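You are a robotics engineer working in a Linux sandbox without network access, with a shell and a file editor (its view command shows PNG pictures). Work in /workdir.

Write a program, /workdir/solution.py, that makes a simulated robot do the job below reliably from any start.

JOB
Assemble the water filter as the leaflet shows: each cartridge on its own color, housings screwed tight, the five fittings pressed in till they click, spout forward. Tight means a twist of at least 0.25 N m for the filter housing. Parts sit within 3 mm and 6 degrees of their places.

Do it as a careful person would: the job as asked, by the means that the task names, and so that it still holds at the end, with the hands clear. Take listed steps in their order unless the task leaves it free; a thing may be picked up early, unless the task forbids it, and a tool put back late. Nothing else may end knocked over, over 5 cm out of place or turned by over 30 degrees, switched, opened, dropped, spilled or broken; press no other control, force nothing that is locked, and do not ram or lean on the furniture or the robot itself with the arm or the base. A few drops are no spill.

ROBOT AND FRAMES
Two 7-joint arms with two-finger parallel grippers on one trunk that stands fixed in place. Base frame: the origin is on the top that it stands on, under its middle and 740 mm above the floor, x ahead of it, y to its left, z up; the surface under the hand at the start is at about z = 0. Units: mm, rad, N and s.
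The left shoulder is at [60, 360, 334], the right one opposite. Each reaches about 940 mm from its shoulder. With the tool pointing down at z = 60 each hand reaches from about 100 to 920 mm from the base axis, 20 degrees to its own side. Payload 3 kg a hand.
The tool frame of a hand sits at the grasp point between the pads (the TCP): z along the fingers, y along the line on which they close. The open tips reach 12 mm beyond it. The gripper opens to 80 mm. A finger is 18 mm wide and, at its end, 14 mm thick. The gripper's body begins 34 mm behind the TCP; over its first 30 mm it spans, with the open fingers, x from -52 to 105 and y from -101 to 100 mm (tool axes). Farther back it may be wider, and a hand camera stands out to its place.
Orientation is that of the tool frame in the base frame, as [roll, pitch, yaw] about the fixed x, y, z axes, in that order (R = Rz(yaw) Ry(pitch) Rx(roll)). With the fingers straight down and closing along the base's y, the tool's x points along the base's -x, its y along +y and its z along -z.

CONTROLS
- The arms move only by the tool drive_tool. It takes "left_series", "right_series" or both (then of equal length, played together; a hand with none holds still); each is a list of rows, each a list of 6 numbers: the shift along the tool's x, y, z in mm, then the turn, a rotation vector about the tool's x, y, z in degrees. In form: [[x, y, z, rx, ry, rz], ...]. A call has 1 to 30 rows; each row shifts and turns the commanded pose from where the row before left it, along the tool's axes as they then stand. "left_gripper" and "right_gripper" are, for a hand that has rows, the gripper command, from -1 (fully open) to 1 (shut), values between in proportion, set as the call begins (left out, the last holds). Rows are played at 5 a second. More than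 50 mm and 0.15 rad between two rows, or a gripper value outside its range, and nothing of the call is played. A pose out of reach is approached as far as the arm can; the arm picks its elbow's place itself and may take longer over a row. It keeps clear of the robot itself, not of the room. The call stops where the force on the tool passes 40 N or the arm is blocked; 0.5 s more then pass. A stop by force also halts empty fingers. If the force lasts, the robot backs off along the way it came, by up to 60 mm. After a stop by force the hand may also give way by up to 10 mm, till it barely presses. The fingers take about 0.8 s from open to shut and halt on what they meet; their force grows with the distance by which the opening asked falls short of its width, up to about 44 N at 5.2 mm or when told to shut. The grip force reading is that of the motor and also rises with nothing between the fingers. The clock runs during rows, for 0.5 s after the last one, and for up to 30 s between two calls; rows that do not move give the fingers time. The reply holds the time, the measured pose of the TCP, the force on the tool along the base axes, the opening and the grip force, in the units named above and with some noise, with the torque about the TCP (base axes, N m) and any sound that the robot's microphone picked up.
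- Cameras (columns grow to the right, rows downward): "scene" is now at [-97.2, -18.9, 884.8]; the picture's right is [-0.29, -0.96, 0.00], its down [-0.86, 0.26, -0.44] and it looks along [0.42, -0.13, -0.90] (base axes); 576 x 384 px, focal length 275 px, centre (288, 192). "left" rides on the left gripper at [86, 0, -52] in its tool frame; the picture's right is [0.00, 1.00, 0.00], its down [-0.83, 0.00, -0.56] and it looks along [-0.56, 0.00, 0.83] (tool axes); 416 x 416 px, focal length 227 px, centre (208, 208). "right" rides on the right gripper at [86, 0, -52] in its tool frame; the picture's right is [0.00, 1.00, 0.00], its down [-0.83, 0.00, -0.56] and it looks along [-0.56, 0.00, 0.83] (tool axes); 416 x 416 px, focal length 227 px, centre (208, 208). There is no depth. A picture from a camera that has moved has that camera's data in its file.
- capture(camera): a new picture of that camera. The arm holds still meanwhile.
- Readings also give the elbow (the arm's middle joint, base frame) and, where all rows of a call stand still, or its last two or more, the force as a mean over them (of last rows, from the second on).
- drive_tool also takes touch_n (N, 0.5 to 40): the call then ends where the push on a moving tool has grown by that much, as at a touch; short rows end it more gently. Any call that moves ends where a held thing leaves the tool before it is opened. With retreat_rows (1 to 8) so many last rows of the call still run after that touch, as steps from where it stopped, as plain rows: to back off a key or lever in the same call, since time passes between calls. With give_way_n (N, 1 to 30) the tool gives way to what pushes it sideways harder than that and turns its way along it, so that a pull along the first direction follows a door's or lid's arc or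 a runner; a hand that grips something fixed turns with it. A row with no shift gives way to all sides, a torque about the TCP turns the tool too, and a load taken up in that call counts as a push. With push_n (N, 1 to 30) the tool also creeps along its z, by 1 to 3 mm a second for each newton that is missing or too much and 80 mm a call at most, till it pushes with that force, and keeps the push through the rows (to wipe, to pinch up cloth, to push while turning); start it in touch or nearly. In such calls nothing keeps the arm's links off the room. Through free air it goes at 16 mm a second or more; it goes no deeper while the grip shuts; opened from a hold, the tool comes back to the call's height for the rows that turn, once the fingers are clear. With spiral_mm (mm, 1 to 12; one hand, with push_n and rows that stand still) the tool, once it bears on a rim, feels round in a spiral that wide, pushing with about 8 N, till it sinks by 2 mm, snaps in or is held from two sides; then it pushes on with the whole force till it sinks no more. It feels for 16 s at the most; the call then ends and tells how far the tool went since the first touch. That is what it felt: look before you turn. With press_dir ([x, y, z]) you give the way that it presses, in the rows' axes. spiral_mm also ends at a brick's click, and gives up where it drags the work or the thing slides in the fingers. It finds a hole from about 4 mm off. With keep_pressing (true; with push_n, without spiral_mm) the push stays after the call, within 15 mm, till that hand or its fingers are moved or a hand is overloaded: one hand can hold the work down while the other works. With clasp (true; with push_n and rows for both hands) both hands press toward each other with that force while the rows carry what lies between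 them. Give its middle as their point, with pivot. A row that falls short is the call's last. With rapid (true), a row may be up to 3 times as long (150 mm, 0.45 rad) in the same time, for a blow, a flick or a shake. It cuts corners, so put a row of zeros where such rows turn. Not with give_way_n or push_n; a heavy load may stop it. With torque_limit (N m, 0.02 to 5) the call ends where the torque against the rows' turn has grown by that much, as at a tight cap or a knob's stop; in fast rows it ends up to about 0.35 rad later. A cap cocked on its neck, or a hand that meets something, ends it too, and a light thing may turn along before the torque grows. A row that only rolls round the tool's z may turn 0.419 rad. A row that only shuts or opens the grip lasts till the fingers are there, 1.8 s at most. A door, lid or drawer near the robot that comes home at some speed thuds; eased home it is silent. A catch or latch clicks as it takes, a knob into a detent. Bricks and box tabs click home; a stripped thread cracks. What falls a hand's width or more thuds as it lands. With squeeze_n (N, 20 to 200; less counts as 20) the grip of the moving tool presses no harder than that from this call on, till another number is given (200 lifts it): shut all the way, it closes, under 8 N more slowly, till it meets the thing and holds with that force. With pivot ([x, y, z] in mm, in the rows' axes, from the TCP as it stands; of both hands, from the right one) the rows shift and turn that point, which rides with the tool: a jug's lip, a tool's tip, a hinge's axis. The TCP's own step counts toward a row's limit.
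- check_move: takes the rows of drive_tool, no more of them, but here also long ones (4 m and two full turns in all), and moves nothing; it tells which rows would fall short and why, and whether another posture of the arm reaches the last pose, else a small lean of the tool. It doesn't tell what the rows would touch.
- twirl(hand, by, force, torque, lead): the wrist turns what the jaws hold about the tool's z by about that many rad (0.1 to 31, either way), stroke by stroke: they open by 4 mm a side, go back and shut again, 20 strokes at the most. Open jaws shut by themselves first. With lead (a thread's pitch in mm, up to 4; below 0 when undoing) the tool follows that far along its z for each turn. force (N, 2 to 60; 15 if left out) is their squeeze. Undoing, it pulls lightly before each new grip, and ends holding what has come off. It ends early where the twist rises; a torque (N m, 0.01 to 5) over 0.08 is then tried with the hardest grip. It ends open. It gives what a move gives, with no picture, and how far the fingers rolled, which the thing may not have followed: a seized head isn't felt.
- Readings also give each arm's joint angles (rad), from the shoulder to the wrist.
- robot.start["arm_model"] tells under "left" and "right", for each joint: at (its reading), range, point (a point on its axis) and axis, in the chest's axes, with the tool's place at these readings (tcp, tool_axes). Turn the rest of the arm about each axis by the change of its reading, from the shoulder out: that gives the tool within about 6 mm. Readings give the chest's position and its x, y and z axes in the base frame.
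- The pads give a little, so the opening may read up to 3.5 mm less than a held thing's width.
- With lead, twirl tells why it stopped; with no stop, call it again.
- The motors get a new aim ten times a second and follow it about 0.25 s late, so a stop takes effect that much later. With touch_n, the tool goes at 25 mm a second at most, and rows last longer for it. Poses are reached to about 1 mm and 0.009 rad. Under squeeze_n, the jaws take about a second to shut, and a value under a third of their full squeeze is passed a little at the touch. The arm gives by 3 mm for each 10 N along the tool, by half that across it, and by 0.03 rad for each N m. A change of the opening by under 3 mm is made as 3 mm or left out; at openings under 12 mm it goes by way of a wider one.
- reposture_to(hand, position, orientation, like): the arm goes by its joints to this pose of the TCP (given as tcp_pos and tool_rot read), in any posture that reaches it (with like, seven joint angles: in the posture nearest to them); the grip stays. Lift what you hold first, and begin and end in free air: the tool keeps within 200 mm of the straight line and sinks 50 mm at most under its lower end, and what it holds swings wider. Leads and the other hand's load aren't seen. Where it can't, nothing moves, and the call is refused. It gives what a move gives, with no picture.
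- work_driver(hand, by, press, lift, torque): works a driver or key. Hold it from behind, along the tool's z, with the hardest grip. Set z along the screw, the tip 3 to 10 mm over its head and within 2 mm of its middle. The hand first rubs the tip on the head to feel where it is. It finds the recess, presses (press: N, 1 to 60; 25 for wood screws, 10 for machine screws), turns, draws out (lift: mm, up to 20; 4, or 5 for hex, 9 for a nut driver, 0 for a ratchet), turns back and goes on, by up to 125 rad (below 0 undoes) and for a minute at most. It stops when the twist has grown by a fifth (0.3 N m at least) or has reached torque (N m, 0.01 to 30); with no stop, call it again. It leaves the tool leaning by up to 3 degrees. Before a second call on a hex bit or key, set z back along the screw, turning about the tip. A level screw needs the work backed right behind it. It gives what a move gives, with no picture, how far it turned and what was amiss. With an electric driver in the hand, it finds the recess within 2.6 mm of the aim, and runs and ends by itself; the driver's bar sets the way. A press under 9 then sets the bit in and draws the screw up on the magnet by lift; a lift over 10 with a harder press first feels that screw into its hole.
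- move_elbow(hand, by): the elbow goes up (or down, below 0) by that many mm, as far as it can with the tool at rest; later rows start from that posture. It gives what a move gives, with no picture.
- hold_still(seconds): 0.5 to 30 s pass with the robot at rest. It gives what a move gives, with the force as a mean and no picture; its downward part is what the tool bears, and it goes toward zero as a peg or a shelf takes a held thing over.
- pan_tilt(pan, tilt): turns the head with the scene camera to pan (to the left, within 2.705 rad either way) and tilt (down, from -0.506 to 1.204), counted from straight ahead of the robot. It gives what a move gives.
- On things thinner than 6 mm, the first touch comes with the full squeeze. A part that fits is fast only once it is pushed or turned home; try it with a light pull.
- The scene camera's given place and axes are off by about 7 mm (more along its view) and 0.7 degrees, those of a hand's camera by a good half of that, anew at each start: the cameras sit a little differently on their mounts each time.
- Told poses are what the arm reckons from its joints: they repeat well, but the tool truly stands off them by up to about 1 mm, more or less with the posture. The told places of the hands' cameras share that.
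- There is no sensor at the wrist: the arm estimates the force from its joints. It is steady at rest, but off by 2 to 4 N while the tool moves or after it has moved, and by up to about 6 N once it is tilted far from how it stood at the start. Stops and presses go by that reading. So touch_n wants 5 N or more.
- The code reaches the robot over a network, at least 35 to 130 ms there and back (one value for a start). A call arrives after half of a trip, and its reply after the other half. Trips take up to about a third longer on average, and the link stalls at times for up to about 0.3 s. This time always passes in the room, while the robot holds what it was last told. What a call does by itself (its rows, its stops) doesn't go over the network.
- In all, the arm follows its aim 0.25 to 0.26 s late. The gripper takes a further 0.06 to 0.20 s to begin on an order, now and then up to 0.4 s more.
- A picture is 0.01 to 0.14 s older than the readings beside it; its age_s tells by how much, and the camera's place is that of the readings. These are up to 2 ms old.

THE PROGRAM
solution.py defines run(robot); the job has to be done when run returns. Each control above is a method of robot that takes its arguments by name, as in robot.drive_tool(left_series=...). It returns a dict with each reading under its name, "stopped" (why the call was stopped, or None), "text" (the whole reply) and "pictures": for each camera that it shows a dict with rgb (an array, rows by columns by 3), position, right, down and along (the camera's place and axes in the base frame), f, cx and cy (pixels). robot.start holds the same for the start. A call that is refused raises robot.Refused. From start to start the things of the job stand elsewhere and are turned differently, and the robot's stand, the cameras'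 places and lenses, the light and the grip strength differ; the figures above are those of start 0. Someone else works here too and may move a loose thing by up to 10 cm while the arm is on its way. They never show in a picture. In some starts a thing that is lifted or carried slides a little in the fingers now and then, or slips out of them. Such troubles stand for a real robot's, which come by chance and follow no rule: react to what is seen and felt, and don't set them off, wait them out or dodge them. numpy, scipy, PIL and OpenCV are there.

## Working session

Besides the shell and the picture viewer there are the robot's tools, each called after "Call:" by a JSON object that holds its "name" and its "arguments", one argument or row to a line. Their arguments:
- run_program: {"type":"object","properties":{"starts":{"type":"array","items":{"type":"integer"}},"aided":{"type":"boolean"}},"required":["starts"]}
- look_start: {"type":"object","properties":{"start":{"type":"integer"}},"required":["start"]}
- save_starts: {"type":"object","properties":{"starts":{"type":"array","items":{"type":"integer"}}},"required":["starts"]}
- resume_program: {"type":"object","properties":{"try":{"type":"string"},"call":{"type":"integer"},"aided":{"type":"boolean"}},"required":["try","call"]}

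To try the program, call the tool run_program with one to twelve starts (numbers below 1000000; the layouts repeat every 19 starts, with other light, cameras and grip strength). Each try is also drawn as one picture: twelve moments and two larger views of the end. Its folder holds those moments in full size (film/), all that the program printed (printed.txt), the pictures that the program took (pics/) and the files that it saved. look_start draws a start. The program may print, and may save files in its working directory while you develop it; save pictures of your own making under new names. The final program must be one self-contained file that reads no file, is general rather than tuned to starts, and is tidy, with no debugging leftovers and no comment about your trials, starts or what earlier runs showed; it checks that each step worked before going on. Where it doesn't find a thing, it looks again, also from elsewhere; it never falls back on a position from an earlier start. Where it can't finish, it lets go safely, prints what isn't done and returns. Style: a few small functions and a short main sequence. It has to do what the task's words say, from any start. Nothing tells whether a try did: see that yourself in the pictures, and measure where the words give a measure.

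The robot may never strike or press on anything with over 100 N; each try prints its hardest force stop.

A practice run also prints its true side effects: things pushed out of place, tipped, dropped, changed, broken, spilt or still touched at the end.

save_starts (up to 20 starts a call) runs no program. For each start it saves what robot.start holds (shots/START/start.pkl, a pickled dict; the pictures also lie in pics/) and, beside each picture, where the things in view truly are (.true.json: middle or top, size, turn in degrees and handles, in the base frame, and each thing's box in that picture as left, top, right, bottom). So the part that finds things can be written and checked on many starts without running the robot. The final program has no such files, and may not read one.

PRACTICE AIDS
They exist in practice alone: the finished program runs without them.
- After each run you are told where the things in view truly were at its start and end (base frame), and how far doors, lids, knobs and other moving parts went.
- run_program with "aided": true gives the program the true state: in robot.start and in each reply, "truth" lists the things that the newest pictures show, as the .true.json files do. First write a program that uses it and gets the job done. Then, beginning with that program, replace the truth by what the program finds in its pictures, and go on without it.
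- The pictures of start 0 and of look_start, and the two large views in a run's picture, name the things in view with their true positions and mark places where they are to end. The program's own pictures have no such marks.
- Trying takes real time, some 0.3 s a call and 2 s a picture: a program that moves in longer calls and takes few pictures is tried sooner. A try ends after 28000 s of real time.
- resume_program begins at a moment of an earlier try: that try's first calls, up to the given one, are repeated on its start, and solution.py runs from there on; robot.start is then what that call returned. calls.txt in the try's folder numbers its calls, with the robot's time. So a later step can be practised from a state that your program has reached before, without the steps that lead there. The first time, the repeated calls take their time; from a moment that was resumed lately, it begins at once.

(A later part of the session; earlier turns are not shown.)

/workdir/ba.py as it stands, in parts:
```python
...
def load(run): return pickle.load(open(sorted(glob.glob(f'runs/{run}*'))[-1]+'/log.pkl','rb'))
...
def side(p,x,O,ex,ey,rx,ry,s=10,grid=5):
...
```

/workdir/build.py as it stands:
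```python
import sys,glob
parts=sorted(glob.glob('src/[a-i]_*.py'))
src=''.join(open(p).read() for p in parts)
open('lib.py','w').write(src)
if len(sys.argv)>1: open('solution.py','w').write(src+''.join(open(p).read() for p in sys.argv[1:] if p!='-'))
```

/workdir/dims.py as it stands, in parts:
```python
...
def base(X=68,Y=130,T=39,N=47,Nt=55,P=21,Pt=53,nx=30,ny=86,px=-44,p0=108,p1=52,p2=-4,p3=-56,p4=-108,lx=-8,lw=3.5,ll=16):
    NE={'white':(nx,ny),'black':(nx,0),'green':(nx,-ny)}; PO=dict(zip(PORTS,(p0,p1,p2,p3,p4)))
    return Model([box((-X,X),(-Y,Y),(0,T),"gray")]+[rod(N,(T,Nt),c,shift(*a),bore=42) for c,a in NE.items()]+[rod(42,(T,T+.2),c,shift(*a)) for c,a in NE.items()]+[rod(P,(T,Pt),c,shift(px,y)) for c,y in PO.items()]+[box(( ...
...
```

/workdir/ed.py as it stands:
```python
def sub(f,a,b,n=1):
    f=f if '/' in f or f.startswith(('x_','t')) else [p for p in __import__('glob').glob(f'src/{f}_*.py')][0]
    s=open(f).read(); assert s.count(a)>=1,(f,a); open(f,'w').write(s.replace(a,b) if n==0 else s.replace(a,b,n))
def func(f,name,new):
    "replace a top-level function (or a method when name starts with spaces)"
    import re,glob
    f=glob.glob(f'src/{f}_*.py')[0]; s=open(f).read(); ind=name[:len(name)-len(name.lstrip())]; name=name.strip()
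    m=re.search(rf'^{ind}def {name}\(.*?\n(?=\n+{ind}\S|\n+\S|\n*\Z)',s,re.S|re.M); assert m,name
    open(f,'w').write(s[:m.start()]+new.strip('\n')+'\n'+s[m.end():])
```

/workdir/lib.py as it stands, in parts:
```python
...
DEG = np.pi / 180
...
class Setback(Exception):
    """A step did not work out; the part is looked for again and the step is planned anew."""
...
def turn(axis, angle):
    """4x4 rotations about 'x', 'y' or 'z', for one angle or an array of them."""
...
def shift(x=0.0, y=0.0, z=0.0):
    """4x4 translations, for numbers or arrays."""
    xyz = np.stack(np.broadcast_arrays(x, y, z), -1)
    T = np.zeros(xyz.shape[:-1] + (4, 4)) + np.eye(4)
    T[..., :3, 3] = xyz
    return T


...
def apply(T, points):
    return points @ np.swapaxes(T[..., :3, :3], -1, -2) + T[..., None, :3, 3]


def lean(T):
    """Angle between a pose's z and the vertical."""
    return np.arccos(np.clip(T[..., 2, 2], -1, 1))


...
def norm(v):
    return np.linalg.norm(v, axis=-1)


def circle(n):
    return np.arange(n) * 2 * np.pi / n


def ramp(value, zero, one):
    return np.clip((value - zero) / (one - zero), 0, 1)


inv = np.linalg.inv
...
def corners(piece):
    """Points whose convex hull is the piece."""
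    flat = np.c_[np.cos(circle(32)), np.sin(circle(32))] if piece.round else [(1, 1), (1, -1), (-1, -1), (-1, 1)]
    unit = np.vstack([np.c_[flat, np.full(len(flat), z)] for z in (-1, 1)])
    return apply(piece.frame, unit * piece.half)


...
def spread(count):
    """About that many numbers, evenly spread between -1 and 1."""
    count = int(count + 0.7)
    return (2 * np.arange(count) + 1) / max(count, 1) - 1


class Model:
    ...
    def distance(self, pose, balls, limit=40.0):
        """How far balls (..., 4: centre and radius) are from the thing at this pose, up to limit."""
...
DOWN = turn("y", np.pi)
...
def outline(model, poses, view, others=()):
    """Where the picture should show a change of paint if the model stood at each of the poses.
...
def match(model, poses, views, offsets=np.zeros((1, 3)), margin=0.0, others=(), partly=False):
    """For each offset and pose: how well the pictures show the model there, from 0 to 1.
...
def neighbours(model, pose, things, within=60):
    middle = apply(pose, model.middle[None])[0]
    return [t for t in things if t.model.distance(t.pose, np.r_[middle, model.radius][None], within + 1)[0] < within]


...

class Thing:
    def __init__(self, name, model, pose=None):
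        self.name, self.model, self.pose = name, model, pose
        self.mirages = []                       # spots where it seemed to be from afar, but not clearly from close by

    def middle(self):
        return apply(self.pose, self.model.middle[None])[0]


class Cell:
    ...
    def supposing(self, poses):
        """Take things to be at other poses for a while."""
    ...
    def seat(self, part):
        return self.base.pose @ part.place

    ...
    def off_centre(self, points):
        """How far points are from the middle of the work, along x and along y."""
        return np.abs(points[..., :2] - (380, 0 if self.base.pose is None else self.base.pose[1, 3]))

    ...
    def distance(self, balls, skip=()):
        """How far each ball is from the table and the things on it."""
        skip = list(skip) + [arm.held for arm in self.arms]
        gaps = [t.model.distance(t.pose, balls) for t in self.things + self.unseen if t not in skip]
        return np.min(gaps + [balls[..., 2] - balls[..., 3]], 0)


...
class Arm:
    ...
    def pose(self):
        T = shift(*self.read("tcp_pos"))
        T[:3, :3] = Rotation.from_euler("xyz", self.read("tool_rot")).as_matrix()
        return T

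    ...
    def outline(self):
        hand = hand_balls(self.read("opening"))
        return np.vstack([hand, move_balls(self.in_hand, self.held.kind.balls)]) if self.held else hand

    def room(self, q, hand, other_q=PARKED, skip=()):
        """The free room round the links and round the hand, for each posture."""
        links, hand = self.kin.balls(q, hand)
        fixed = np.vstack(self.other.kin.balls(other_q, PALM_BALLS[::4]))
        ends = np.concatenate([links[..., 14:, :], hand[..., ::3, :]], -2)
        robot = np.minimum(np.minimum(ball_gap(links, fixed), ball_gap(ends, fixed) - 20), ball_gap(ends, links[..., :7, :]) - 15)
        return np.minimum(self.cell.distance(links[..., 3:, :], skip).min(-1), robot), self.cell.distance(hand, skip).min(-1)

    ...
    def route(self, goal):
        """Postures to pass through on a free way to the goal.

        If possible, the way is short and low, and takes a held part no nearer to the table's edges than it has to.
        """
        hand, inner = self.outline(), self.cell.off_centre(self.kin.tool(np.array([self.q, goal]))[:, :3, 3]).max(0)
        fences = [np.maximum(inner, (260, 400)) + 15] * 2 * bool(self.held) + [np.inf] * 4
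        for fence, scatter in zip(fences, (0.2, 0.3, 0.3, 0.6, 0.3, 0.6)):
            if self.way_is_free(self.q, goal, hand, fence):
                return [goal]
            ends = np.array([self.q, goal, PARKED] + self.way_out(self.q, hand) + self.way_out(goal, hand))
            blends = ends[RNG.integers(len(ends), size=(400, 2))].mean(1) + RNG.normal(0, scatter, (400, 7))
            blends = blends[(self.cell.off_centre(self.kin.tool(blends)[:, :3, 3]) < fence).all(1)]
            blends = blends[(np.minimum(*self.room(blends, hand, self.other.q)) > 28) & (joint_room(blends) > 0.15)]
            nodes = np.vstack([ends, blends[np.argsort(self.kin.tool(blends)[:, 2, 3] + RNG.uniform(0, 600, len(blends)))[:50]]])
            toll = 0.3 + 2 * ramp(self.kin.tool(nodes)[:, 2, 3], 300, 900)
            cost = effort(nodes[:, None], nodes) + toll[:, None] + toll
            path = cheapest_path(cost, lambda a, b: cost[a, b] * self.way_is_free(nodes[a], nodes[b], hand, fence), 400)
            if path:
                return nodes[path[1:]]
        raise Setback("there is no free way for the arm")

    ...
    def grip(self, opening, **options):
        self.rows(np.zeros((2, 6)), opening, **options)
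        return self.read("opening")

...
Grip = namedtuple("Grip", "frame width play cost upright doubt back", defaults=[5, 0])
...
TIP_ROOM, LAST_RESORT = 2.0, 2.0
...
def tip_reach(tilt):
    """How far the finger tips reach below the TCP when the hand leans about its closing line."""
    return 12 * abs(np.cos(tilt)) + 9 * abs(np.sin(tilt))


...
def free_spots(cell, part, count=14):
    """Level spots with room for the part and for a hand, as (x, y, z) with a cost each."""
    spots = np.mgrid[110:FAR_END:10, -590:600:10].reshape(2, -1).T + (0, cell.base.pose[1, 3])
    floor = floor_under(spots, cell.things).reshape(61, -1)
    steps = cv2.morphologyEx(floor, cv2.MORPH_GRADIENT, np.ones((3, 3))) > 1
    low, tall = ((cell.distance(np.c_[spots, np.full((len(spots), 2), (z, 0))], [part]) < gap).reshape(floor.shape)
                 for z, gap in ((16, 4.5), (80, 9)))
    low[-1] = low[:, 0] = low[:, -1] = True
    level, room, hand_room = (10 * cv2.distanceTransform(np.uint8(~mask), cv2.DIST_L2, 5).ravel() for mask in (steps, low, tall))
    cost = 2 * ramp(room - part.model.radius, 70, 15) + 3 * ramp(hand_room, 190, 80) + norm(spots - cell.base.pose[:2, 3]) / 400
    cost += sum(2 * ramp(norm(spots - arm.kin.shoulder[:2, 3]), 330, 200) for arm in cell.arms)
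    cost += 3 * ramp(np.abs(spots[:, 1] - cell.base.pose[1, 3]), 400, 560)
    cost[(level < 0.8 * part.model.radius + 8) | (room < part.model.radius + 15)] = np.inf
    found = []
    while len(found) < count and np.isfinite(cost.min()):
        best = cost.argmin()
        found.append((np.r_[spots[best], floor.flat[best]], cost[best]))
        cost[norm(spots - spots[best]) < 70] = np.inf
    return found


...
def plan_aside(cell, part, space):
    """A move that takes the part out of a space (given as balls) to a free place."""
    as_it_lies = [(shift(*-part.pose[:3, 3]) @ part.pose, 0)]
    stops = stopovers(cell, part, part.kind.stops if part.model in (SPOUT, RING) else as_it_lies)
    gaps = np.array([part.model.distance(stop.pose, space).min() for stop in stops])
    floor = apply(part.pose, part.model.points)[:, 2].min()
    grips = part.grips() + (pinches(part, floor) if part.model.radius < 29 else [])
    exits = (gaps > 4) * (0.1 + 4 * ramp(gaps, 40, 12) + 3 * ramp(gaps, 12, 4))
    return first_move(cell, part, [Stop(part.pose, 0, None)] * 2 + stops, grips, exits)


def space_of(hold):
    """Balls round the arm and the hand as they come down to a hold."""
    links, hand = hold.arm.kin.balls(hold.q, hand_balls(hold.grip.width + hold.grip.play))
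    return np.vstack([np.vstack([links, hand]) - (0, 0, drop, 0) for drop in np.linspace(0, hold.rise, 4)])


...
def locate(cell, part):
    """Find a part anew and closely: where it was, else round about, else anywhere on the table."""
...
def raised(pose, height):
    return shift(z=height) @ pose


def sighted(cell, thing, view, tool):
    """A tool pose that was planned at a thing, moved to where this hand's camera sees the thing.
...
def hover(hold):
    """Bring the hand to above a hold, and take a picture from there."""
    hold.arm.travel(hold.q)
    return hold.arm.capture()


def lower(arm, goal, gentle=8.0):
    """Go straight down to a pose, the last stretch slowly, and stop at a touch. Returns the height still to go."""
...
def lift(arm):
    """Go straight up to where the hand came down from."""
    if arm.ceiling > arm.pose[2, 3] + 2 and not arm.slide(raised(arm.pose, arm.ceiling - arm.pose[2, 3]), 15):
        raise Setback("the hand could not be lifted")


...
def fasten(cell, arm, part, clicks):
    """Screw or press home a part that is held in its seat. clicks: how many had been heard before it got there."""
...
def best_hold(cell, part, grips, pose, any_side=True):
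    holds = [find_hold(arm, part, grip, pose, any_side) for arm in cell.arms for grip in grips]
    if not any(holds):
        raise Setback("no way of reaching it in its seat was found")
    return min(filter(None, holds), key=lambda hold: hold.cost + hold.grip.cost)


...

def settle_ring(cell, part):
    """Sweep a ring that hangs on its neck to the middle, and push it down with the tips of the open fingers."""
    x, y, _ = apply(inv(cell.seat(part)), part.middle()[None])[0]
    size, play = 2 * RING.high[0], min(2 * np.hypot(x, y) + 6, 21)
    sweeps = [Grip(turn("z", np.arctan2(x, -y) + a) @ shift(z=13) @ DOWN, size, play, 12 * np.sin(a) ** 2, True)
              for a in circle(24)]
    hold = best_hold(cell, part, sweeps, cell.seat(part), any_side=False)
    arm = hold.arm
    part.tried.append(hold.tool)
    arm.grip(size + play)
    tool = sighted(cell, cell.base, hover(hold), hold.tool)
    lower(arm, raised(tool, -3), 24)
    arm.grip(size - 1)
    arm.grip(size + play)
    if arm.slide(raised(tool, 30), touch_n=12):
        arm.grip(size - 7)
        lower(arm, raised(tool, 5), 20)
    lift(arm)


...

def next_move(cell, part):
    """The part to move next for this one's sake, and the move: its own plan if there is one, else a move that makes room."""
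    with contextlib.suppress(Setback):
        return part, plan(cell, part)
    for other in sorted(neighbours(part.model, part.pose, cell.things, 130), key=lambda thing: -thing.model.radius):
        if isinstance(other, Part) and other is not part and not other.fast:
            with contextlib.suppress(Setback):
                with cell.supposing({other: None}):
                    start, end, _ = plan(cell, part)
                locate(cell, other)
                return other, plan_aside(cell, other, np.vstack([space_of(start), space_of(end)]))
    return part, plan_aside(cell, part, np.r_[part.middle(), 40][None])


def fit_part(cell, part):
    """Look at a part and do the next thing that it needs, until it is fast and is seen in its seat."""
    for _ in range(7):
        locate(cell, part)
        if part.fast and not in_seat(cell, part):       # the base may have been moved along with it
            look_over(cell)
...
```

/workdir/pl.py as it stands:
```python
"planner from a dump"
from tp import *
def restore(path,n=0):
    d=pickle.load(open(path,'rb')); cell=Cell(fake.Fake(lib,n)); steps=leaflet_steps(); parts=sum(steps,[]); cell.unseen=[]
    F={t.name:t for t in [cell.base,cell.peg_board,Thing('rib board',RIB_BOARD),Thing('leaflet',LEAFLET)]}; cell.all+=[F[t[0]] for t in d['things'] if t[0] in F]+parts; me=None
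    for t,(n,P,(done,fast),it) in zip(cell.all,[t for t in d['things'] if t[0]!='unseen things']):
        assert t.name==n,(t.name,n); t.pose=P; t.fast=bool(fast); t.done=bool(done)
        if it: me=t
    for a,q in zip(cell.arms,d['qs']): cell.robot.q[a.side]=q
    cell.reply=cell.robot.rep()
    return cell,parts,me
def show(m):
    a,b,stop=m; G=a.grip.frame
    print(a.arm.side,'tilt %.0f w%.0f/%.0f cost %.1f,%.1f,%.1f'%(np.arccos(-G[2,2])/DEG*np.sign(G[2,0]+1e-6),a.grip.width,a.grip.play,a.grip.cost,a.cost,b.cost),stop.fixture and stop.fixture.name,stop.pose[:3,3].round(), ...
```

```bash
cd /workdir && grep -v "^  #" runs/036_start86/out.txt | cut -c1-150; cat v/mc1.txt
```

```text
hover F [1.1 0.  0.1] op 44.5 hand y 33.5 [([327.0, -75.0, 35.0], 0, -56.0)]
 #2 refit inlet elbow 0.12>0.61 by [2.1 4.2 0. ] 0.0deg; at [329. -71.  34.] lean 0 hd 34 err [ 1.6  3.7 -0.7] tilt 0 yaw -56
down F [-0.9  0.9 -0.3] op 44.5 hand y 33.5 [([327.0, -75.0, 35.0], 0, -56.0)]
shut F [-1.6 -0.3  0. ] op 34.2 hand y 33.6 [([327.0, -73.0, 35.0], 5, -45.0)]
pulled F [ 0.2  0.4 -2.3] op 34.2 hand y 33.5 [([328.0, -73.0, 49.0], 5, -45.0)]
back F [-0.1  2.5 -0.1] op 44.1 hand y 33.6 [([326.0, -74.0, 35.0], 0, -45.0)]
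at 0,0 F [-1.3  1.3 -0.5] op 44.1 hand y 44.4 [([326.0, -74.0, 35.0], 0, -45.0)]
   shut F [-0.7 -0.5 -0.8] op 33.5 hand y 44.3 [([327.0, -73.0, 35.0], 4, -46.0)]
   open F [ 0.2  0.8 -0.8] op 44.5 hand y 44.3 [([327.0, -74.0, 35.0], 0, -45.0)]
   ==> twist -1
at 0,3 F [ 0.7 -0.5  0.1] op 44.5 hand y 44.3 [([327.0, -74.0, 35.0], 0, -45.0)]
   shut F [-3.5 -1.7  0.8] op 34.0 hand y 44.2 [([329.0, -72.0, 35.0], 2, -45.0)]
   open F [ 0.6  0.5 -0.7] op 44.0 hand y 44.2 [([329.0, -72.0, 35.0], 0, -45.0)]
   ==> twist 0
at 0,-3 F [0.6 0.5 0.5] op 44.0 hand y 44.8 [([329.0, -72.0, 35.0], 0, -45.0)]
   shut F [2.1 1.8 2.6] op 33.9 hand y 44.8 [([328.0, -73.0, 35.0], 1, -45.0)]
   open F [ 0.3 -0.5  1.1] op 44.9 hand y 44.8 [([328.0, -73.0, 35.0], 0, -45.0)]
   ==> twist 0
at 3,0 F [ 0.3 -0.6 -1.2] op 44.9 hand y 44.6 [([328.0, -73.0, 35.0], 0, -45.0)]
   shut F [ 0.4 -0.6 -1.1] op 33.8 hand y 44.8 [([329.0, -72.0, 35.0], 0, -45.0)]
   open F [ 0.4 -0.7 -1.1] op 44.8 hand y 44.8 [([329.0, -72.0, 35.0], 0, -45.0)]
   ==> twist 0
at -3,0 F [ 0.1  0.7 -0.5] op 44.8 hand y 44.3 [([329.0, -72.0, 35.0], 0, -45.0)]
   shut F [ 0.1  0.7 -0.5] op 34.0 hand y 44.3 [([328.0, -73.0, 35.0], 0, -46.0)]
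   open F [ 0.   0.7 -0.6] op 45.0 hand y 44.3 [([328.0, -73.0, 35.0], 0, -46.0)]
   ==> twist -1
at 3,3 F [-0.7  1.7  0.7] op 45.0 hand y 43.7 [([328.0, -73.0, 35.0], 0, -46.0)]
   shut F [-4.  -2.4  1.7] op 33.5 hand y 43.6 [([330.0, -71.0, 35.0], 3, -45.0)]
   open F [-1.1  1.   0.4] op 44.5 hand y 43.6 [([329.0, -72.0, 35.0], 0, -45.0)]
   ==> twist 1
at -3,3 F [0.  1.7 0.8] op 44.5 hand y 44.3 [([329.0, -72.0, 35.0], 0, -45.0)]
   shut F [-2.7 -1.6  0. ] op 34.0 hand y 44.3 [([331.0, -71.0, 35.0], 1, -45.0)]
   open F [-0.2  1.2 -0.2] op 44.0 hand y 44.3 [([330.0, -71.0, 35.0], 0, -45.0)]
   ==> twist 0
at 3,-3 F [-1.1  0.7 -0.2] op 44.0 hand y 44.3 [([330.0, -71.0, 35.0], 0, -45.0)]
   shut F [2.  2.1 2.5] op 34.3 hand y 44.6 [([328.0, -73.0, 36.0], 4, -45.0)]
   open F [-0.6  1.4  0. ] op 44.3 hand y 44.6 [([329.0, -72.0, 35.0], 0, -45.0)]
   ==> twist 0
at -3,-3 F [-0.6  2.7  0.8] op 44.3 hand y 44.2 [([329.0, -72.0, 35.0], 0, -45.0)]
   shut F [2.5 4.4 1.6] op 34.1 hand y 44.2 [([327.0, -73.0, 35.0], 2, -45.0)]
   open F [-0.4  1.7  0.2] op 44.1 hand y 44.2 [([328.0, -73.0, 35.0], 0, -46.0)]
   ==> twist 0
at 6,3 F [0.6 1.7 0.5] op 44.1 hand y 43.7 [([328.0, -73.0, 35.0], 0, -46.0)]
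   shut F [0.5 2.  0.8] op 33.7 hand y 43.7 [([329.0, -72.0, 35.0], 4, -46.0)]
   open F [0.5 2.  0.8] op 44.7 hand y 43.7 [([328.0, -73.0, 35.0], 0, -46.0)]
   ==> twist 0
at -6,3 F [-0.2  1.7 -0.7] op 44.7 hand y 43.8 [([328.0, -73.0, 35.0], 0, -46.0)]
   shut F [-4.4 -0.1  1.4] op 34.0 hand y 43.2 [([330.0, -71.0, 36.0], 2, -46.0)]
   open F [-2.1  1.1 -1.1] op 44.0 hand y 43.2 [([329.0, -72.0, 35.0], 0, -46.0)]
   ==> twist 0
at 6,-3 F [-0.5  0.8 -0.1] op 44.0 hand y 43.8 [([329.0, -72.0, 35.0], 0, -46.0)]
   shut F [1.6 3.5 0.2] op 34.1 hand y 43.9 [([328.0, -73.0, 36.0], 4, -46.0)]
   open F [-0.4  1.3 -1. ] op 44.1 hand y 43.9 [([329.0, -72.0, 35.0], 0, -45.0)]
   ==> twist 0
at -6,-3 F [ 0.   2.5 -0.4] op 44.1 hand y 44.5 [([329.0, -72.0, 35.0], 0, -45.0)]
   shut F [1.7 4.9 1.1] op 33.9 hand y 44.4 [([328.0, -73.0, 35.0], 1, -45.0)]
   open F [-1.1  1.9  0. ] op 44.9 hand y 44.4 [([328.0, -73.0, 35.0], 0, -45.0)]
   ==> twist 0
at 0,0 F [-1.5  1.4  1.4] op 44.9 hand y 44.5 [([328.0, -73.0, 35.0], 0, -45.0)]
   shut F [-1.3  1.6 -0.8] op 34.0 hand y 44.5 [([328.0, -73.0, 35.0], 1, -45.0)]
   open F [-1.6  0.9 -0.8] op 44.0 hand y 44.5 [([328.0, -73.0, 35.0], 0, -45.0)]
   ==> twist 0
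END t1309 real 109 cpu 6
cartridge NONE [147. 127.  19.] axis [-0.3 -1. ] 1s ['pedestal']
cartridge other [ 241. -444.   29.] axis [-1.   0.2] 2s ['board', 'gauge', 'spout']
cartridge NONE [228. 242.  29.] axis [ 1.  -0.1] 1s ['pedestal', 'board']
cartridge NONE [148. 293.  29.] axis [ 0.9 -0.4] 1s ['board']
cartridge other [ 294. -445.   29.] axis [1.  0.3] 3s ['board', 'knob', 'spout']
cartridge NONE [ 402. -107.   19.] axis [0.5 0.9] 3s ['base', 'board', 'ring', 'housing']
cartridge NONE [246. 223.  29.] axis [0. 1.] 1s ['board']
cartridge NONE [ 140. -293.   19.] axis [ 1.  -0.2] 3s ['pedestal', 'board', 'gauge']
cartridge other [ 247. -362.   44.] axis [-0.9 -0.5] 4s ['board', 'stopper', 'spout']
cartridge NONE [406.  96.  19.] axis [ 0.2 -1. ] 1s ['base', 'ring', 'cartridge']
cartridge NONE [544. 228.  19.] axis [0.7 0.7] 1s ['leaflet', 'board']
cartridge NONE [ 178. -102.   19.] axis [0.7 0.7] 1s ['pedestal', 'base', 'board']
cartridge NONE [161. 119.  19.] axis [-0.9  0.4] 1s ['pedestal', 'base']
cartridge NONE [ 131. -391.   19.] axis [ 0.5 -0.9] 2s ['pedestal', 'board', 'elbow']
cartridge NONE [197. -13.  19.] axis [0.5 0.9] 2s ['base']
cartridge NONE [191. 198.  29.] axis [0.4 0.9] 1s ['pedestal', 'base', 'board']
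cartridge NONE [ 163. -111.   19.] axis [-0.1  1. ] 1s ['pole', 'base', 'board']
cartridge NONE [ 508. -263.   29.] axis [-0.7  0.7] 6s ['leaflet', 'board', 'housing', 'housing', 'knob']
cartridge NONE [ 131. -299.   19.] axis [-0.9 -0.5] 3s ['pedestal', 'board', 'gauge']
cartridge NONE [181. -68.  19.] axis [-0.6  0.8] 1s ['base']
cartridge NONE [ 503. -105.   19.] axis [-0.4  0.9] 1s ['leaflet', 'board']
cartridge NONE [222. 203.  37.] axis [-0.2  1. ] 1s ['pedestal', 'base', 'board']
cartridge other [ 466. -126.   19.] axis [-0.6  0.8] 3s ['leaflet', 'board', 'housing']
cartridge other [ 231. -350.   44.] axis [0.1 1. ] 3s ['board', 'elbow', 'gauge', 'spout']
cartridge NONE [208. 119.  19.] axis [-0.5 -0.9] 1s ['base', 'board']
cartridge NONE [503. 332.  19.] axis [-0.1  1. ] 2s ['leaflet', 'board']
cartridge NONE [ 124. -156.   19.] axis [ 0.2 -1. ] 2s ['pole', 'board', 'elbow', 'gauge']
cartridge other [ 323. -212.   44.] axis [ 0.5 -0.9] 8s ['base', 'board', 'housing', 'housing', 'gauge']
cartridge other [ 459. -352.   29.] axis [ 0.3 -0.9] 5s ['board', 'housing', 'knob']
== cartridge n 100 direct 71 none 22
housing NONE [127.  -6.  29.] axis [ 0.5 -0.9] 2s ['pole']
housing other [ 247. -362.   54.] axis [-0.9 -0.5] 4s ['board', 'stopper', 'spout']
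housing NONE [ 178. -102.   29.] axis [0.7 0.7] 1s ['pedestal', 'base', 'board']
housing NONE [ 131. -391.   29.] axis [ 0.5 -0.9] 3s ['pedestal', 'board', 'elbow']
housing NONE [181. -68.  29.] axis [-0.6  0.8] 1s ['pole', 'base', 'board']
housing NONE [222. 203.  38.] axis [-0.2  1. ] 1s ['pedestal', 'base', 'board']
housing other [ 231. -350.   54.] axis [0.1 1. ] 3s ['board', 'elbow', 'gauge', 'stopper', 'spout']
== housing n 100 direct 93 none 5
ring NONE [147. 127.   2.] axis [0. 0.] 2s ['pedestal']
ring NONE [161. 119.   2.] axis [0. 0.] 2s ['pedestal']
ring other [512. -73.   2.] axis [0. 0.] 4s ['leaflet', 'housing']
ring NONE [ 124. -156.    2.] axis [0. 0.] 5s ['pole', 'board', 'elbow', 'gauge']
ring other [483. 105.   2.] axis [0. 0.] 4s ['leaflet', 'board', 'housing']
ring NONE [ 145. -423.    2.] axis [0. 0.] 7s ['pedestal', 'board', 'elbow']
ring NONE [152. 143.   2.] axis [0. 0.] 2s ['pedestal', 'board']
ring other [463.  21.   2.] axis [0. 0.] 6s ['cartridge', 'housing']
ring NONE [141. 114.   2.] axis [0. 0.] 3s ['pedestal', 'board']
== ring n 100 direct 91 none 6
elbow own [ 123. -214.    9.] axis [0.2 1. ] 2s ['pole', 'board']
elbow own [ 399. -108.    9.] axis [-0.9 -0.4] 3s ['base', 'board', 'ring', 'cartridge', 'housing']
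elbow other [ 282. -351.   19.] axis [ 1.  -0.1] 4s ['board', 'spout']
elbow own [524. 171.   9.] axis [ 0.4 -0.9] 2s ['leaflet', 'board']
elbow own [555. 232.   9.] axis [0.6 0.8] 2s ['leaflet', 'board']
elbow own [ 197. -277.   19.] axis [-0.6  0.8] 4s ['board', 'stopper']
elbow NONE [ 279. -366.   19.] axis [-0.9  0.5] 3s ['board', 'gauge', 'spout']
elbow own [406.  96.   9.] axis [-0.2  1. ] 3s ['base', 'board', 'ring', 'cartridge', 'housing']
elbow NONE [161. 119.   9.] axis [-0.9  0.4] 2s ['pedestal']
elbow NONE [146. 126.   9.] axis [ 0.3 -0.9] 2s ['pedestal']
elbow own [394.  -1.   9.] axis [ 0.3 -1. ] 3s ['base', 'ring', 'cartridge', 'housing']
elbow NONE [ 398. -107.    9.] axis [-1. -0.] 2s ['base', 'board', 'ring', 'cartridge', 'housing']
elbow NONE [ 207. -356.   19.] axis [-0.4 -0.9] 3s ['board', 'stopper']
elbow own [ 422. -154.    9.] axis [-0.9  0.4] 3s ['base', 'board']
elbow NONE [162. 367.   9.] axis [-0.8 -0.5] 2s ['pedestal', 'board']
elbow NONE [177.  22.   9.] axis [ 0.6 -0.8] 2s ['base']
elbow other [ 216. -134.    9.] axis [-0.4 -0.9] 3s ['base', 'board']
elbow own [ 192. -137.    9.] axis [ 0.5 -0.8] 4s ['base', 'board', 'gauge']
== elbow n 100 direct 82 none 7
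gauge own [259. 172.  14.] axis [ 0.8 -0.3] 6s ['base', 'board', 'elbow']
gauge NONE [ 123. -214.   14.] axis [0.2 0.8] 4s ['pedestal']
gauge own [ 258. -168.   24.] axis [-0.6  0.5] 15s ['base', 'board']
gauge own [555. 232.  14.] axis [0.5 0.7] 4s ['leaflet', 'board']
gauge own [ 197. -277.   24.] axis [-0.5  0.7] 14s ['board', 'stopper']
gauge NONE [ 279. -366.   24.] axis [-0.7  0.4] 11s ['board', 'spout']
gauge own [ 156. -255.   14.] axis [0.2 0.8] 6s ['board']
gauge own [ 509. -165.   24.] axis [ 0.1 -0.8] 12s ['leaflet', 'board']
gauge own [505. -73.  14.] axis [ 0.4 -0.7] 5s ['leaflet']
gauge NONE [146. 126.  14.] axis [ 0.3 -0.8] 4s ['pedestal', 'board']
gauge own [394.  -1.  14.] axis [ 0.2 -0.8] 7s []
gauge own [ 346. -215.   24.] axis [0.3 0.8] 11s ['board']
gauge NONE [180. 263.  17.] axis [-0. -0.] 17s ['pedestal', 'board']
gauge own [ 131. -299.   14.] axis [-0.7 -0.4] 4s ['pedestal', 'board']
gauge own [517. 193.  17.] axis [-0. -0.] 19s ['leaflet', 'board']
gauge NONE [162. 367.  14.] axis [-0.7 -0.4] 4s ['pedestal', 'board']
gauge own [177.  22.  17.] axis [-0.  0.] 21s ['base']
gauge own [211. -59.  14.] axis [-0.2 -0.8] 6s ['base']
gauge other [ 216. -134.   17.] axis [0. 0.] 5s ['base', 'board']
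gauge own [ 192. -137.   14.] axis [ 0.4 -0.7] 6s ['base', 'board']
gauge NONE [168. 401.  17.] axis [-0. -0.] 16s ['pedestal', 'board']
gauge own [127. -56.  14.] axis [ 0.3 -0.8] 4s ['pole']
gauge own [176. 428.  14.] axis [-0.4 -0.7] 4s ['board']
gauge own [ 508. -149.   14.] axis [-0.1  0.8] 6s ['leaflet', 'board']
gauge own [177. -39.  14.] axis [ 0.5 -0.7] 5s ['base']
== gauge n 100 direct 75 none 6
stopper own [ 538. -320.   10.] axis [ 0.3 -0.9] 5s ['board']
stopper NONE [147. 127.  10.] axis [-0.3 -0.9] 3s ['pedestal']
stopper other [ 305. -355.   35.] axis [-1.   0.3] 5s ['board', 'spout']
stopper own [502. 119.  10.] axis [-0.6 -0.8] 5s ['leaflet', 'board']
stopper own [286. -71.  49.] axis [-1.   0.1] 11s ['base', 'ring', 'ring', 'cartridge', 'housing', 'housing']
stopper own [ 209. -195.   20.] axis [0.8 0.6] 6s ['board']
stopper own [ 351. -316.   20.] axis [ 0.4 -0.9] 10s ['board']
stopper NONE [ 297. -184.   20.] axis [-0.3 -0.9] 11s ['base', 'board', 'spout']
stopper own [555. 232.  10.] axis [0.6 0.8] 3s ['leaflet', 'board']
stopper own [ 402. -107.   10.] axis [0.4 0.9] 5s ['base', 'board', 'ring', 'cartridge', 'housing']
stopper own [ 539. -311.   10.] axis [-0.4  0.9] 3s ['board']
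stopper NONE [ 140. -293.   10.] axis [ 1.  -0.2] 3s ['pedestal', 'board']
stopper own [161.  90.  10.] axis [1.  0.2] 3s []
stopper other [ 247. -362.   35.] axis [-0.9 -0.5] 6s ['board', 'spout']
stopper own [406.  96.  10.] axis [ 0.2 -1. ] 5s ['base', 'ring', 'cartridge', 'housing']
stopper own [ 129. -376.   10.] axis [ 1.  -0.1] 4s ['pedestal', 'board']
stopper NONE [129. 294.  10.] axis [ 0.4 -0.9] 3s ['pedestal', 'board']
stopper own [544. 228.  10.] axis [0.7 0.7] 5s ['leaflet', 'board']
stopper NONE [161. 119.  10.] axis [-0.9  0.4] 3s ['pedestal']
stopper NONE [ 131. -391.   10.] axis [ 0.4 -0.9] 5s ['pedestal', 'board']
stopper own [ 143. -260.   10.] axis [ 0.8 -0.6] 5s ['board']
stopper own [ 358. -258.   20.] axis [-0.7 -0.7] 8s ['board']
stopper own [522.  14.  10.] axis [0.8 0.5] 3s ['leaflet']
stopper own [197. -13.  10.] axis [0.5 0.9] 5s ['base']
stopper own [143. 295.  10.] axis [-0.6 -0.8] 3s ['pedestal', 'board']
stopper NONE [313. 119.  49.] axis [0.5 0.9] 11s ['base', 'ring', 'cartridge', 'housing', 'elbow']
stopper own [ 210. -132.   10.] axis [-0.6  0.8] 5s ['base', 'board']
stopper own [ 487. -128.   10.] axis [ 0.3 -0.9] 5s ['leaflet', 'board']
stopper own [243. 190.  10.] axis [ 1.  -0.1] 4s ['base', 'board']
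stopper own [191. 198.  20.] axis [0.4 0.9] 6s ['pedestal', 'board']
stopper own [544. 236.  10.] axis [-1.  -0.2] 4s ['leaflet', 'board']
stopper own [ 163. -111.   10.] axis [-0.1  1. ] 4s ['board']
== stopper n 100 direct 68 none 7
knob own [ 123. -214.   15.] axis [0.2 1. ] 5s ['pole']
knob other [ 282. -351.   25.] axis [ 1.  -0.1] 6s ['board', 'spout']
knob own [555. 232.  15.] axis [0.6 0.8] 4s ['leaflet', 'board']
knob other [ 279. -366.   25.] axis [-0.9  0.5] 5s ['board', 'spout']
knob NONE [161. 119.  15.] axis [-0.9  0.4] 4s ['pedestal']
knob NONE [146. 126.  15.] axis [ 0.3 -0.9] 4s ['pedestal', 'board']
knob own [394.  -1.  15.] axis [ 0.3 -1. ] 6s ['base', 'ring', 'cartridge', 'housing']
knob NONE [143. 295.  16.] axis [-0. -0.] 15s ['pedestal', 'board']
knob own [ 398. -107.   15.] axis [-1. -0.] 5s ['base', 'board', 'ring', 'cartridge', 'housing']
knob own [536. 281.  15.] axis [ 0.5 -0.8] 3s ['leaflet', 'board']
knob own [ 346. -215.   25.] axis [0.4 0.9] 7s ['board']
knob own [ 163. -111.   16.] axis [-0.  0.] 20s ['board']
knob NONE [180. 263.  26.] axis [-0. -0.] 15s ['pedestal', 'board']
knob NONE [ 131. -299.   15.] axis [-0.9 -0.5] 7s ['pedestal', 'board', 'stopper']
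knob own [ 422. -154.   15.] axis [-0.9  0.4] 5s ['base', 'board']
knob other [ 177. -156.   16.] axis [ 0. -0.] 5s ['base', 'board']
knob NONE [162. 367.  15.] axis [-0.8 -0.5] 4s ['pedestal', 'board']
== knob n 100 direct 83 none 6
spout NONE [ 467. -177.   20.] axis [-0.  1.] 1s ['leaflet', 'board']
spout NONE [ 123. -214.   10.] axis [0.2 1. ] 1s ['pole', 'board']
spout NONE [146. 126.  10.] axis [ 0.3 -0.9] 1s ['pedestal', 'base', 'board']
spout NONE [ 163. -111.   10.] axis [ 0.1 -1. ] 1s ['pole', 'base', 'board', 'knob']
spout NONE [177.  22.  10.] axis [ 0.6 -0.8] 1s ['pole', 'base', 'gauge', 'stopper', 'knob']
spout NONE [402. -61.  10.] axis [0.1 1. ] 1s ['base', 'board', 'ring', 'ring', 'cartridge', 'cartridge', 'housing', 'housing']
spout NONE [127. -56.  10.] axis [ 0.3 -0.9] 1s ['pole', 'base']
spout NONE [483. 105.  10.] axis [-0.4  0.9] 1s ['base', 'leaflet', 'board']
spout NONE [177. -39.  10.] axis [ 0.6 -0.8] 1s ['pole', 'base', 'stopper', 'knob']
spout NONE [147.  94.  10.] axis [-1.  -0.2] 1s ['pedestal', 'base', 'board']
== spout n 100 direct 90 none 10
```

```bash
cd /workdir && export OMP_NUM_THREADS=1 && python3 - <<'EOF'
from ed import *
func('f','pinches','''
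def pinches(part):
    """Grips from any side on a part as it lies, good enough to get it out of a tight spot."""
    hull, grips = part.model.hull, []
    skin = apply(part.pose, np.vstack([np.linspace(*corners(piece).reshape(2, -1, 3), 12).reshape(-1, 3) for piece in hull]))
    body = apply(part.pose, np.vstack([apply(piece.frame, np.outer(spread(5), (0, 0, piece.half[2]))) for piece in hull]))
    spots = [np.median(body, 0)]
    for spot in body:
        spots += [spot] * int(norm(spots - spot).min() > 24)
    for spot, yaw in itertools.product(spots, circle(24)):
        across = shift(*spot[:2]) @ turn("z", yaw)
        x, y, _ = apply(inv(across), skin).T
        y = y[(np.abs(x) < 14) & (np.abs(y) < 45)]
        width, deepest = np.ptp(y), max(skin[:, 2].min() + TIP_ROOM, spot[2] - 14)
        for tilt, up in itertools.product(np.radians((-30, 0, 30)), (0, 4, 9)) if width < 73 else []:
            tool = across @ shift(0, y.min() + width / 2, deepest + tip_reach(tilt) + up) @ turn("y", tilt) @ DOWN
            grips.append(Grip(inv(part.pose) @ tool, width, 6, 2 * LAST_RESORT + up / 2 + width / 10, False, 80))
    return grips
''')
sub('f','''    floor = apply(part.pose, part.model.points)[:, 2].min()
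    grips = part.grips() + (pinches(part, floor) if part.model.radius < 29 else [])
''','''    grips = part.grips() + (pinches(part) if part.model.radius < 29 or np.sin(lean(part.pose)) > 0.5 else [])
''')
sub('f','''    cost += 3 * ramp(np.abs(spots[:, 1] - cell.base.pose[1, 3]), 400, 560)
''','''    cost += 3 * ramp(cell.off_centre(spots), INNER, INNER + 140).max(1)
''')
sub('e','''class Thing:''','''INNER = np.array([170, 400])                    # how far from the middle of the work parts are best kept, along x and y


class Thing:''')
sub('e','np.maximum(inner, (260, 400)) + 15','np.maximum(ends, INNER) + 15')
sub('e','hand, inner = self.outline(), self.cell.off_centre(self.kin.tool(np.array([self.q, goal]))[:, :3, 3]).max(0)','hand, ends = self.outline(), self.cell.off_centre(self.kin.tool(np.array([self.q, goal]))[:, :3, 3]).max(0)')
EOF
python3 build.py; cat > mc2.py <<'EOF'
from pl import *
lib.locate=lambda c,p:None
for kind in sys.argv[1:]:
    left=0; B=pickle.load(open(f'v/bad_{kind}.pkl','rb'))
    for f,lay,P in B:
        cell,parts,me=restore(f,lay); me.pose=P; t=time.time(); rel=me.middle()-(0,cell.base.pose[1,3],0)
        print(kind,rel.round(),'by',cell.base.pose[1,3].round(),end=' ')
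        try: p,m=next_move(cell,me); print('own' if p is me else p.name,'%.0fs'%(time.time()-t),end=' '); show(m)
        except Setback: left+=1; print('NONE %.0fs'%(time.time()-t),[(t.name.split()[-1],round(float(t.model.distance(t.pose,np.c_[apply(P,me.model.points),np.zeros(len(me.model.points))],99).min()))) for t in neighbours(me.model,P,cell.things,45) if t is not me])
    print('==',kind,left,'of',len(B),flush=True)
EOF
(python3 mc2.py cartridge housing > v/o1 2>&1 & python3 mc2.py spout elbow stopper > v/o2 2>&1; wait); cat v/o1 v/o2 | cut -c1-200
```

```text
cartridge [147. 127.  19.] by 150.0 NONE 9s [('pedestal', 6)]
cartridge [228. 242.  29.] by 150.0 own 20s right tilt -60 w41/6 cost 8.1,1.8,0.0 None [ 565. -230.   19.] lean 90 hd 85
cartridge [148. 293.  29.] by -151.0 own 22s right tilt 118 w45/6 cost 8.5,0.5,0.0 None [326. 175.  29.] lean 90 hd 66
cartridge [ 402. -107.   19.] by 150.0 own 13s left tilt 90 w57/6 cost 9.7,0.0,0.4 None [503. 538.  19.] lean 90 hd 153
cartridge [246. 223.  29.] by 149.0 own 18s left tilt -90 w46/6 cost 8.6,2.0,0.4 None [459. 387.  29.] lean 90 hd -47
cartridge [ 140. -293.   19.] by 50.0 own 11s left tilt -61 w41/6 cost 10.1,1.2,0.0 None [448. 301.  29.] lean 90 hd -58
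cartridge [406.  96.  19.] by 150.0 own 10s left tilt 115 w50/6 cost 13.5,0.3,0.0 None [460. 523.  29.] lean 90 hd 14
cartridge [544. 228.  19.] by 150.0 own 8s left tilt 111 w57/6 cost 9.7,0.0,0.0 None [440. 529.  29.] lean 90 hd 46
cartridge [ 178. -102.   19.] by -150.0 own 11s left tilt 90 w47/6 cost 8.7,0.0,0.0 None [381.  89.  29.] lean 90 hd 136
cartridge [161. 119.  19.] by 150.0 NONE 10s [('pedestal', 8), ('base', 33)]
cartridge [ 131. -391.   19.] by 150.0 own 10s left tilt -119 w41/6 cost 8.1,1.4,1.0 None [435. 457.  29.] lean 90 hd -18
cartridge [197. -13.  19.] by 150.0 own 13s left tilt 90 w47/6 cost 8.7,1.0,0.2 None [429. 527.  29.] lean 90 hd 61
cartridge [191. 198.  29.] by 150.0 own 14s left tilt -67 w51/6 cost 13.6,8.5,0.0 None [426. 525.  29.] lean 90 hd -22
cartridge [ 163. -111.   19.] by 150.0 own 9s left tilt -90 w57/6 cost 9.7,1.4,0.0 None [544. 541.  19.] lean 90 hd -177
cartridge [ 508. -263.   29.] by -49.0 filter housing 12s left tilt -90 w68/6 cost 10.8,0.0,0.0 None [548. 320.  28.] lean 90 hd 126
cartridge [ 131. -299.   19.] by 50.0 NONE 9s [('pedestal', 3), ('board', 15), ('gauge', 28)]
cartridge [181. -68.  19.] by 150.0 own 10s left tilt -90 w52/6 cost 9.2,0.7,0.6 None [432. 482.  29.] lean 90 hd -10
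cartridge [ 503. -105.   19.] by 150.0 own 7s right tilt 117 w46/6 cost 8.6,0.0,0.0 None [166.  25.  19.] lean 90 hd -23
cartridge [222. 203.  37.] by 150.0 own 15s right tilt 90 w47/6 cost 8.7,0.4,0.0 None [360. 346.  29.] lean 90 hd -166
cartridge [208. 119.  19.] by 150.0 NONE 7s [('base', 12), ('board', 42)]
cartridge [503. 332.  19.] by 150.0 own 5s left tilt -63 w46/6 cost 10.6,0.5,1.1 None [160.   5.  19.] lean 90 hd -85
cartridge [ 124. -156.   19.] by 150.0 NONE 8s [('pole', 8), ('board', 38), ('elbow', 22), ('gauge', 11)]
== cartridge 5 of 22
housing [127.  -6.  29.] by 150.0 own 7s left tilt 90 w57/6 cost 9.7,1.4,0.0 None [554. 591.  28.] lean 90 hd 30
housing [ 178. -102.   29.] by -150.0 NONE 7s [('pedestal', 21), ('base', 7), ('board', 29)]
housing [ 131. -391.   29.] by 150.0 own 7s left tilt 119 w61/6 cost 10.1,4.4,0.0 None [457. 493.  38.] lean 90 hd -18
housing [181. -68.  29.] by 150.0 own 7s right tilt -90 w60/6 cost 10.0,0.3,0.0 None [ 590. -352.   28.] lean 90 hd -145
housing [222. 203.  38.] by 150.0 own 8s right tilt -90 w61/6 cost 10.1,4.0,0.0 None [ 553. -225.   28.] lean 90 hd -166
== housing 1 of 5
spout [ 467. -177.   20.] by -150.0 own 10s right tilt -82 w16/6 cost 5.6,0.0,0.0 None [421. 127.  20.] lean 90 hd -90
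spout [ 123. -214.   10.] by 152.0 own 10s left tilt 112 w20/6 cost 6.0,0.7,0.7 None [460. 478.  20.] lean 90 hd -45
spout [146. 126.  10.] by 149.0 NONE 8s [('pedestal', 1), ('base', 54), ('board', 19)]
spout [ 163. -111.   10.] by 148.0 own 10s right tilt 90 w17/6 cost 5.7,0.5,0.0 None [ 426. -121.   20.] lean 90 hd 180
spout [177.  22.  10.] by 50.0 own 10s right tilt -67 w27/6 cost 6.7,0.9,0.1 None [ 466. -220.   20.] lean 90 hd 135
spout [402. -61.  10.] by -151.0 own 11s right tilt 118 w21/6 cost 6.1,0.0,0.0 None [374. 120.  20.] lean 90 hd -45
spout [127. -56.  10.] by 49.0 own 8s left tilt 95 w15/6 cost 5.5,2.2,0.0 None [480. 396.  20.] lean 90 hd -45
spout [483. 105.  10.] by 150.0 own 8s left tilt 90 w26/6 cost 6.6,1.1,0.6 None [450. 556.  20.] lean 90 hd -45
spout [177. -39.  10.] by 49.0 own 9s left tilt 90 w15/6 cost 5.5,0.8,0.7 None [446. 310.  20.] lean 90 hd -135
spout [147.  94.  10.] by 151.0 own 8s right tilt 112 w20/6 cost 6.0,0.4,0.0 None [ 426. -129.   20.] lean 90 hd 180
== spout 1 of 10
elbow [ 279. -366.   19.] by -147.0 NONE 4s [('board', 0), ('gauge', 22), ('spout', 21)]
elbow [161. 119.   9.] by 153.0 NONE 3s [('pedestal', 25)]
elbow [146. 126.   9.] by 149.0 NONE 3s [('pedestal', 12)]
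elbow [ 398. -107.    9.] by 150.0 own 5s left tilt -120 w18/6 cost 5.8,1.0,1.0 None [442. 520.  19.] lean 90 hd 1
elbow [ 207. -356.   19.] by 50.0 own 4s left tilt 101 w41/6 cost 12.6,2.0,0.0 None [461. 401.  19.] lean 90 hd 113
elbow [162. 367.   9.] by 49.0 NONE 3s [('pedestal', 11), ('board', 9)]
elbow [177.  22.   9.] by -46.0 NONE 3s [('base', 30)]
== elbow 5 of 7
stopper [147. 127.  10.] by 153.0 NONE 3s [('pedestal', 23)]
stopper [ 297. -184.   20.] by 50.0 NONE 13s [('base', 38), ('board', 0), ('spout', 24)]
stopper [ 140. -293.   10.] by -151.0 NONE 3s [('pedestal', 14), ('board', 30)]
stopper [129. 294.  10.] by 148.0 NONE 3s [('pedestal', 5), ('board', 33)]
stopper [161. 119.  10.] by 153.0 NONE 3s [('pedestal', 30)]
stopper [ 131. -391.   10.] by 153.0 NONE 5s [('pedestal', 38), ('board', 42)]
stopper [313. 119.  49.] by 153.0 NONE 12s [('base', 0), ('ring', 0), ('cartridge', 10), ('housing', 0), ('elbow', 32)]
== stopper 7 of 7
```

```bash
cd /workdir && export OMP_NUM_THREADS=1 && python3 - <<'EOF'
from ed import *
sub('e','hand, ends = self.outline(), self.cell.off_centre(self.kin.tool(np.array([self.q, goal]))[:, :3, 3]).max(0)','hand, needed = self.outline(), self.cell.off_centre(self.kin.tool(np.array([self.q, goal]))[:, :3, 3]).max(0)')
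sub('e','np.maximum(ends, INNER) + 15','np.maximum(needed, INNER) + 15')
sub('f','INNER, INNER + 140)','INNER, INNER + (70, 140))')
sub('f','''def space_of(hold):''','''def plan_out(cell, part):
    """A move that takes the part out of the tight spot that it is in."""
    return plan_aside(cell, part, np.r_[part.middle(), 40][None])


def space_of(hold):''')
func('i','next_move','''
def next_move(cell, part):
    """The part to move next for this one's sake, and the move: its own if there is one, else a move that makes room."""
    loose = [other for other in neighbours(part.model, part.pose, cell.things, 130)
             if isinstance(other, Part) and other is not part and not other.fast]
    groups = [[other] for other in sorted(loose, key=lambda other: -other.model.radius)] + [loose] * (len(loose) > 1)
    for planner in (plan, plan_out):
        with contextlib.suppress(Setback):
            return part, planner(cell, part)
        for group in groups[:None if planner is plan_out else len(loose)]:
            with contextlib.suppress(Setback):
                with cell.supposing(dict.fromkeys(group)):
                    start, end, _ = planner(cell, part)
                space = np.vstack([space_of(start), space_of(end)])
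                other = min(group, key=lambda other: other.model.distance(other.pose, space_of(start)).min())
                locate(cell, other)
                return other, plan_aside(cell, other, space)
    raise Setback("no way of gripping it was found")
''')
sub('h','''def settle_ring(cell, part):''','''def press_home(cell, part):
    """Press on top of a fitting that stands loose in its port, with the tips of the shut fingers: they cannot turn it."""
    pokes = [Grip(turn("z", a) @ shift(z=part.model.high[2] + 1) @ turn("y", tilt) @ DOWN @ shift(9 * np.sign(tilt), 0, -12),
                  0, 0, 4 * abs(tilt), True) for tilt in np.radians((0, 12, -12, 25, -25, 40, -40)) for a in circle(12)]
    hold, clicks = best_hold(cell, part, pokes, part.pose), cell.clicks
    part.tried.append(hold.tool)
    hold.arm.grip(0)
    if lower(hold.arm, raised(sighted(cell, part, hover(hold), hold.tool), -5), 12) < 12:
        fasten(cell, hold.arm, part, clicks)
    lift(hold.arm)
    hold.arm.grip(40)


def settle_ring(cell, part):''')
EOF
python3 build.py; cat > te.py <<'EOF'
from pl import *
import glob,re
for d in sys.argv[1:]:
    L=[l for l in open(d+'/out.txt') if 'MOVE inlet elbow' in l and 'filter base' in l]
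    if not L: continue
    n=int(re.match(r'#(\d+)',L[-1]).group(1)); lay=int(d.split('start')[1])%19
    cell,parts,me=restore(f'{d}/p{n:04d}.pkl',lay); out=f'{d[5:]} {lay} base {cell.base.pose[:2,3].round()}'
    def desc(h): return '%s%.0f/w%.0f/%.0f(%.1f)'%(h.arm.side[0],np.arccos(-h.grip.frame[2,2])/DEG,h.grip.width,h.grip.play,h.cost)
    for a in (-11,-5,5,11):
        me.pose=shift(z=2)@cell.seat(me)@turn('z',a*DEG)
        try: out+=f' {a}:'+desc(best_hold(cell,me,[g for g in me.kind.grips if g.upright],me.pose))
        except Setback: out+=f' {a}:NONE'
    me.pose=shift(z=2)@cell.seat(me); t=time.time()
    pokes = [Grip(turn("z", a) @ shift(z=me.model.high[2] + 1) @ turn("y", tilt) @ DOWN @ shift(9 * np.sign(tilt), 0, -12),
                  0, 0, 4 * abs(tilt), True) for tilt in np.radians((0, 12, -12, 25, -25, 40, -40)) for a in circle(12)]
    try: out+=' poke '+desc(best_hold(cell,me,pokes,me.pose))
    except Setback: out+=' poke NONE'
    print(out,'%.0fs'%(time.time()-t),flush=True)
EOF
(python3 te.py runs/035_start{81,86,87,89,95,99} > v/o1 2>&1 & python3 te.py runs/031_start{70,71,72,73,75,78} > v/o2 2>&1; wait); cat v/o1 v/o2 | cut -c1-200
```

```text
035_start81 5 base [304. 150.] -11:r20/w34/10(9.0) -5:l45/w18/10(4.7) 5:r10/w34/10(2.5) 11:r10/w34/10(0.9) poke r12/w0/0(0.0) 1s
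035_start86 10 base [304. 150.] -11:r20/w34/10(8.9) -5:l45/w18/10(4.6) 5:r10/w34/10(2.5) 11:r10/w34/10(0.9) poke r12/w0/0(0.0) 1s
035_start87 11 base [300. -46.] -11:r32/w34/10(0.0) -5:r32/w34/10(0.0) 5:r32/w34/10(0.0) 11:r20/w34/10(0.0) poke r12/w0/0(0.0) 1s
035_start89 13 base [302.  50.] -11:r32/w34/10(0.0) -5:r32/w34/10(0.0) 5:r32/w34/10(0.0) 11:r20/w34/10(0.0) poke r12/w0/0(0.0) 1s
035_start95 0 base [ 252. -148.] -11:r60/w18/10(0.7) -5:r60/w18/10(0.0) 5:r45/w18/10(0.2) 11:l20/w34/10(0.0) poke l0/w0/0(0.1) 1s
035_start99 4 base [301.  49.] -11:r32/w34/10(0.0) -5:r32/w34/10(0.0) 5:r32/w34/10(0.0) 11:r20/w34/10(0.0) poke r12/w0/0(0.0) 1s
031_start70 13 base [306.  46.] -11:r32/w34/10(0.0) -5:r32/w34/10(0.0) 5:r32/w34/10(0.0) 11:r20/w34/10(0.0) poke r12/w0/0(0.0) 1s
031_start71 14 base [306.  52.] -11:r32/w34/10(0.0) -5:r32/w34/10(0.0) 5:r32/w34/10(0.0) 11:r20/w34/10(0.0) poke r12/w0/0(0.0) 1s
031_start72 15 base [ 304. -101.] -11:r32/w34/10(0.0) -5:r32/w34/10(0.0) 5:l32/w34/10(0.3) 11:r20/w34/10(0.1) poke l0/w0/0(0.6) 1s
031_start73 16 base [ 300. -147.] -11:l32/w34/10(0.0) -5:l32/w34/10(0.0) 5:l32/w34/10(0.0) 11:l20/w34/10(0.0) poke l0/w0/0(0.0) 1s
031_start75 18 base [305.  50.] -11:r32/w34/10(0.0) -5:r32/w34/10(0.0) 5:r32/w34/10(0.0) 11:r20/w34/10(0.0) poke r12/w0/0(0.0) 1s
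031_start78 2 base [305. 150.] -11:l60/w18/10(4.7) -5:l45/w18/10(3.8) 5:r10/w34/10(2.5) 11:r20/w34/10(0.4) poke r12/w0/0(0.0) 1s
```

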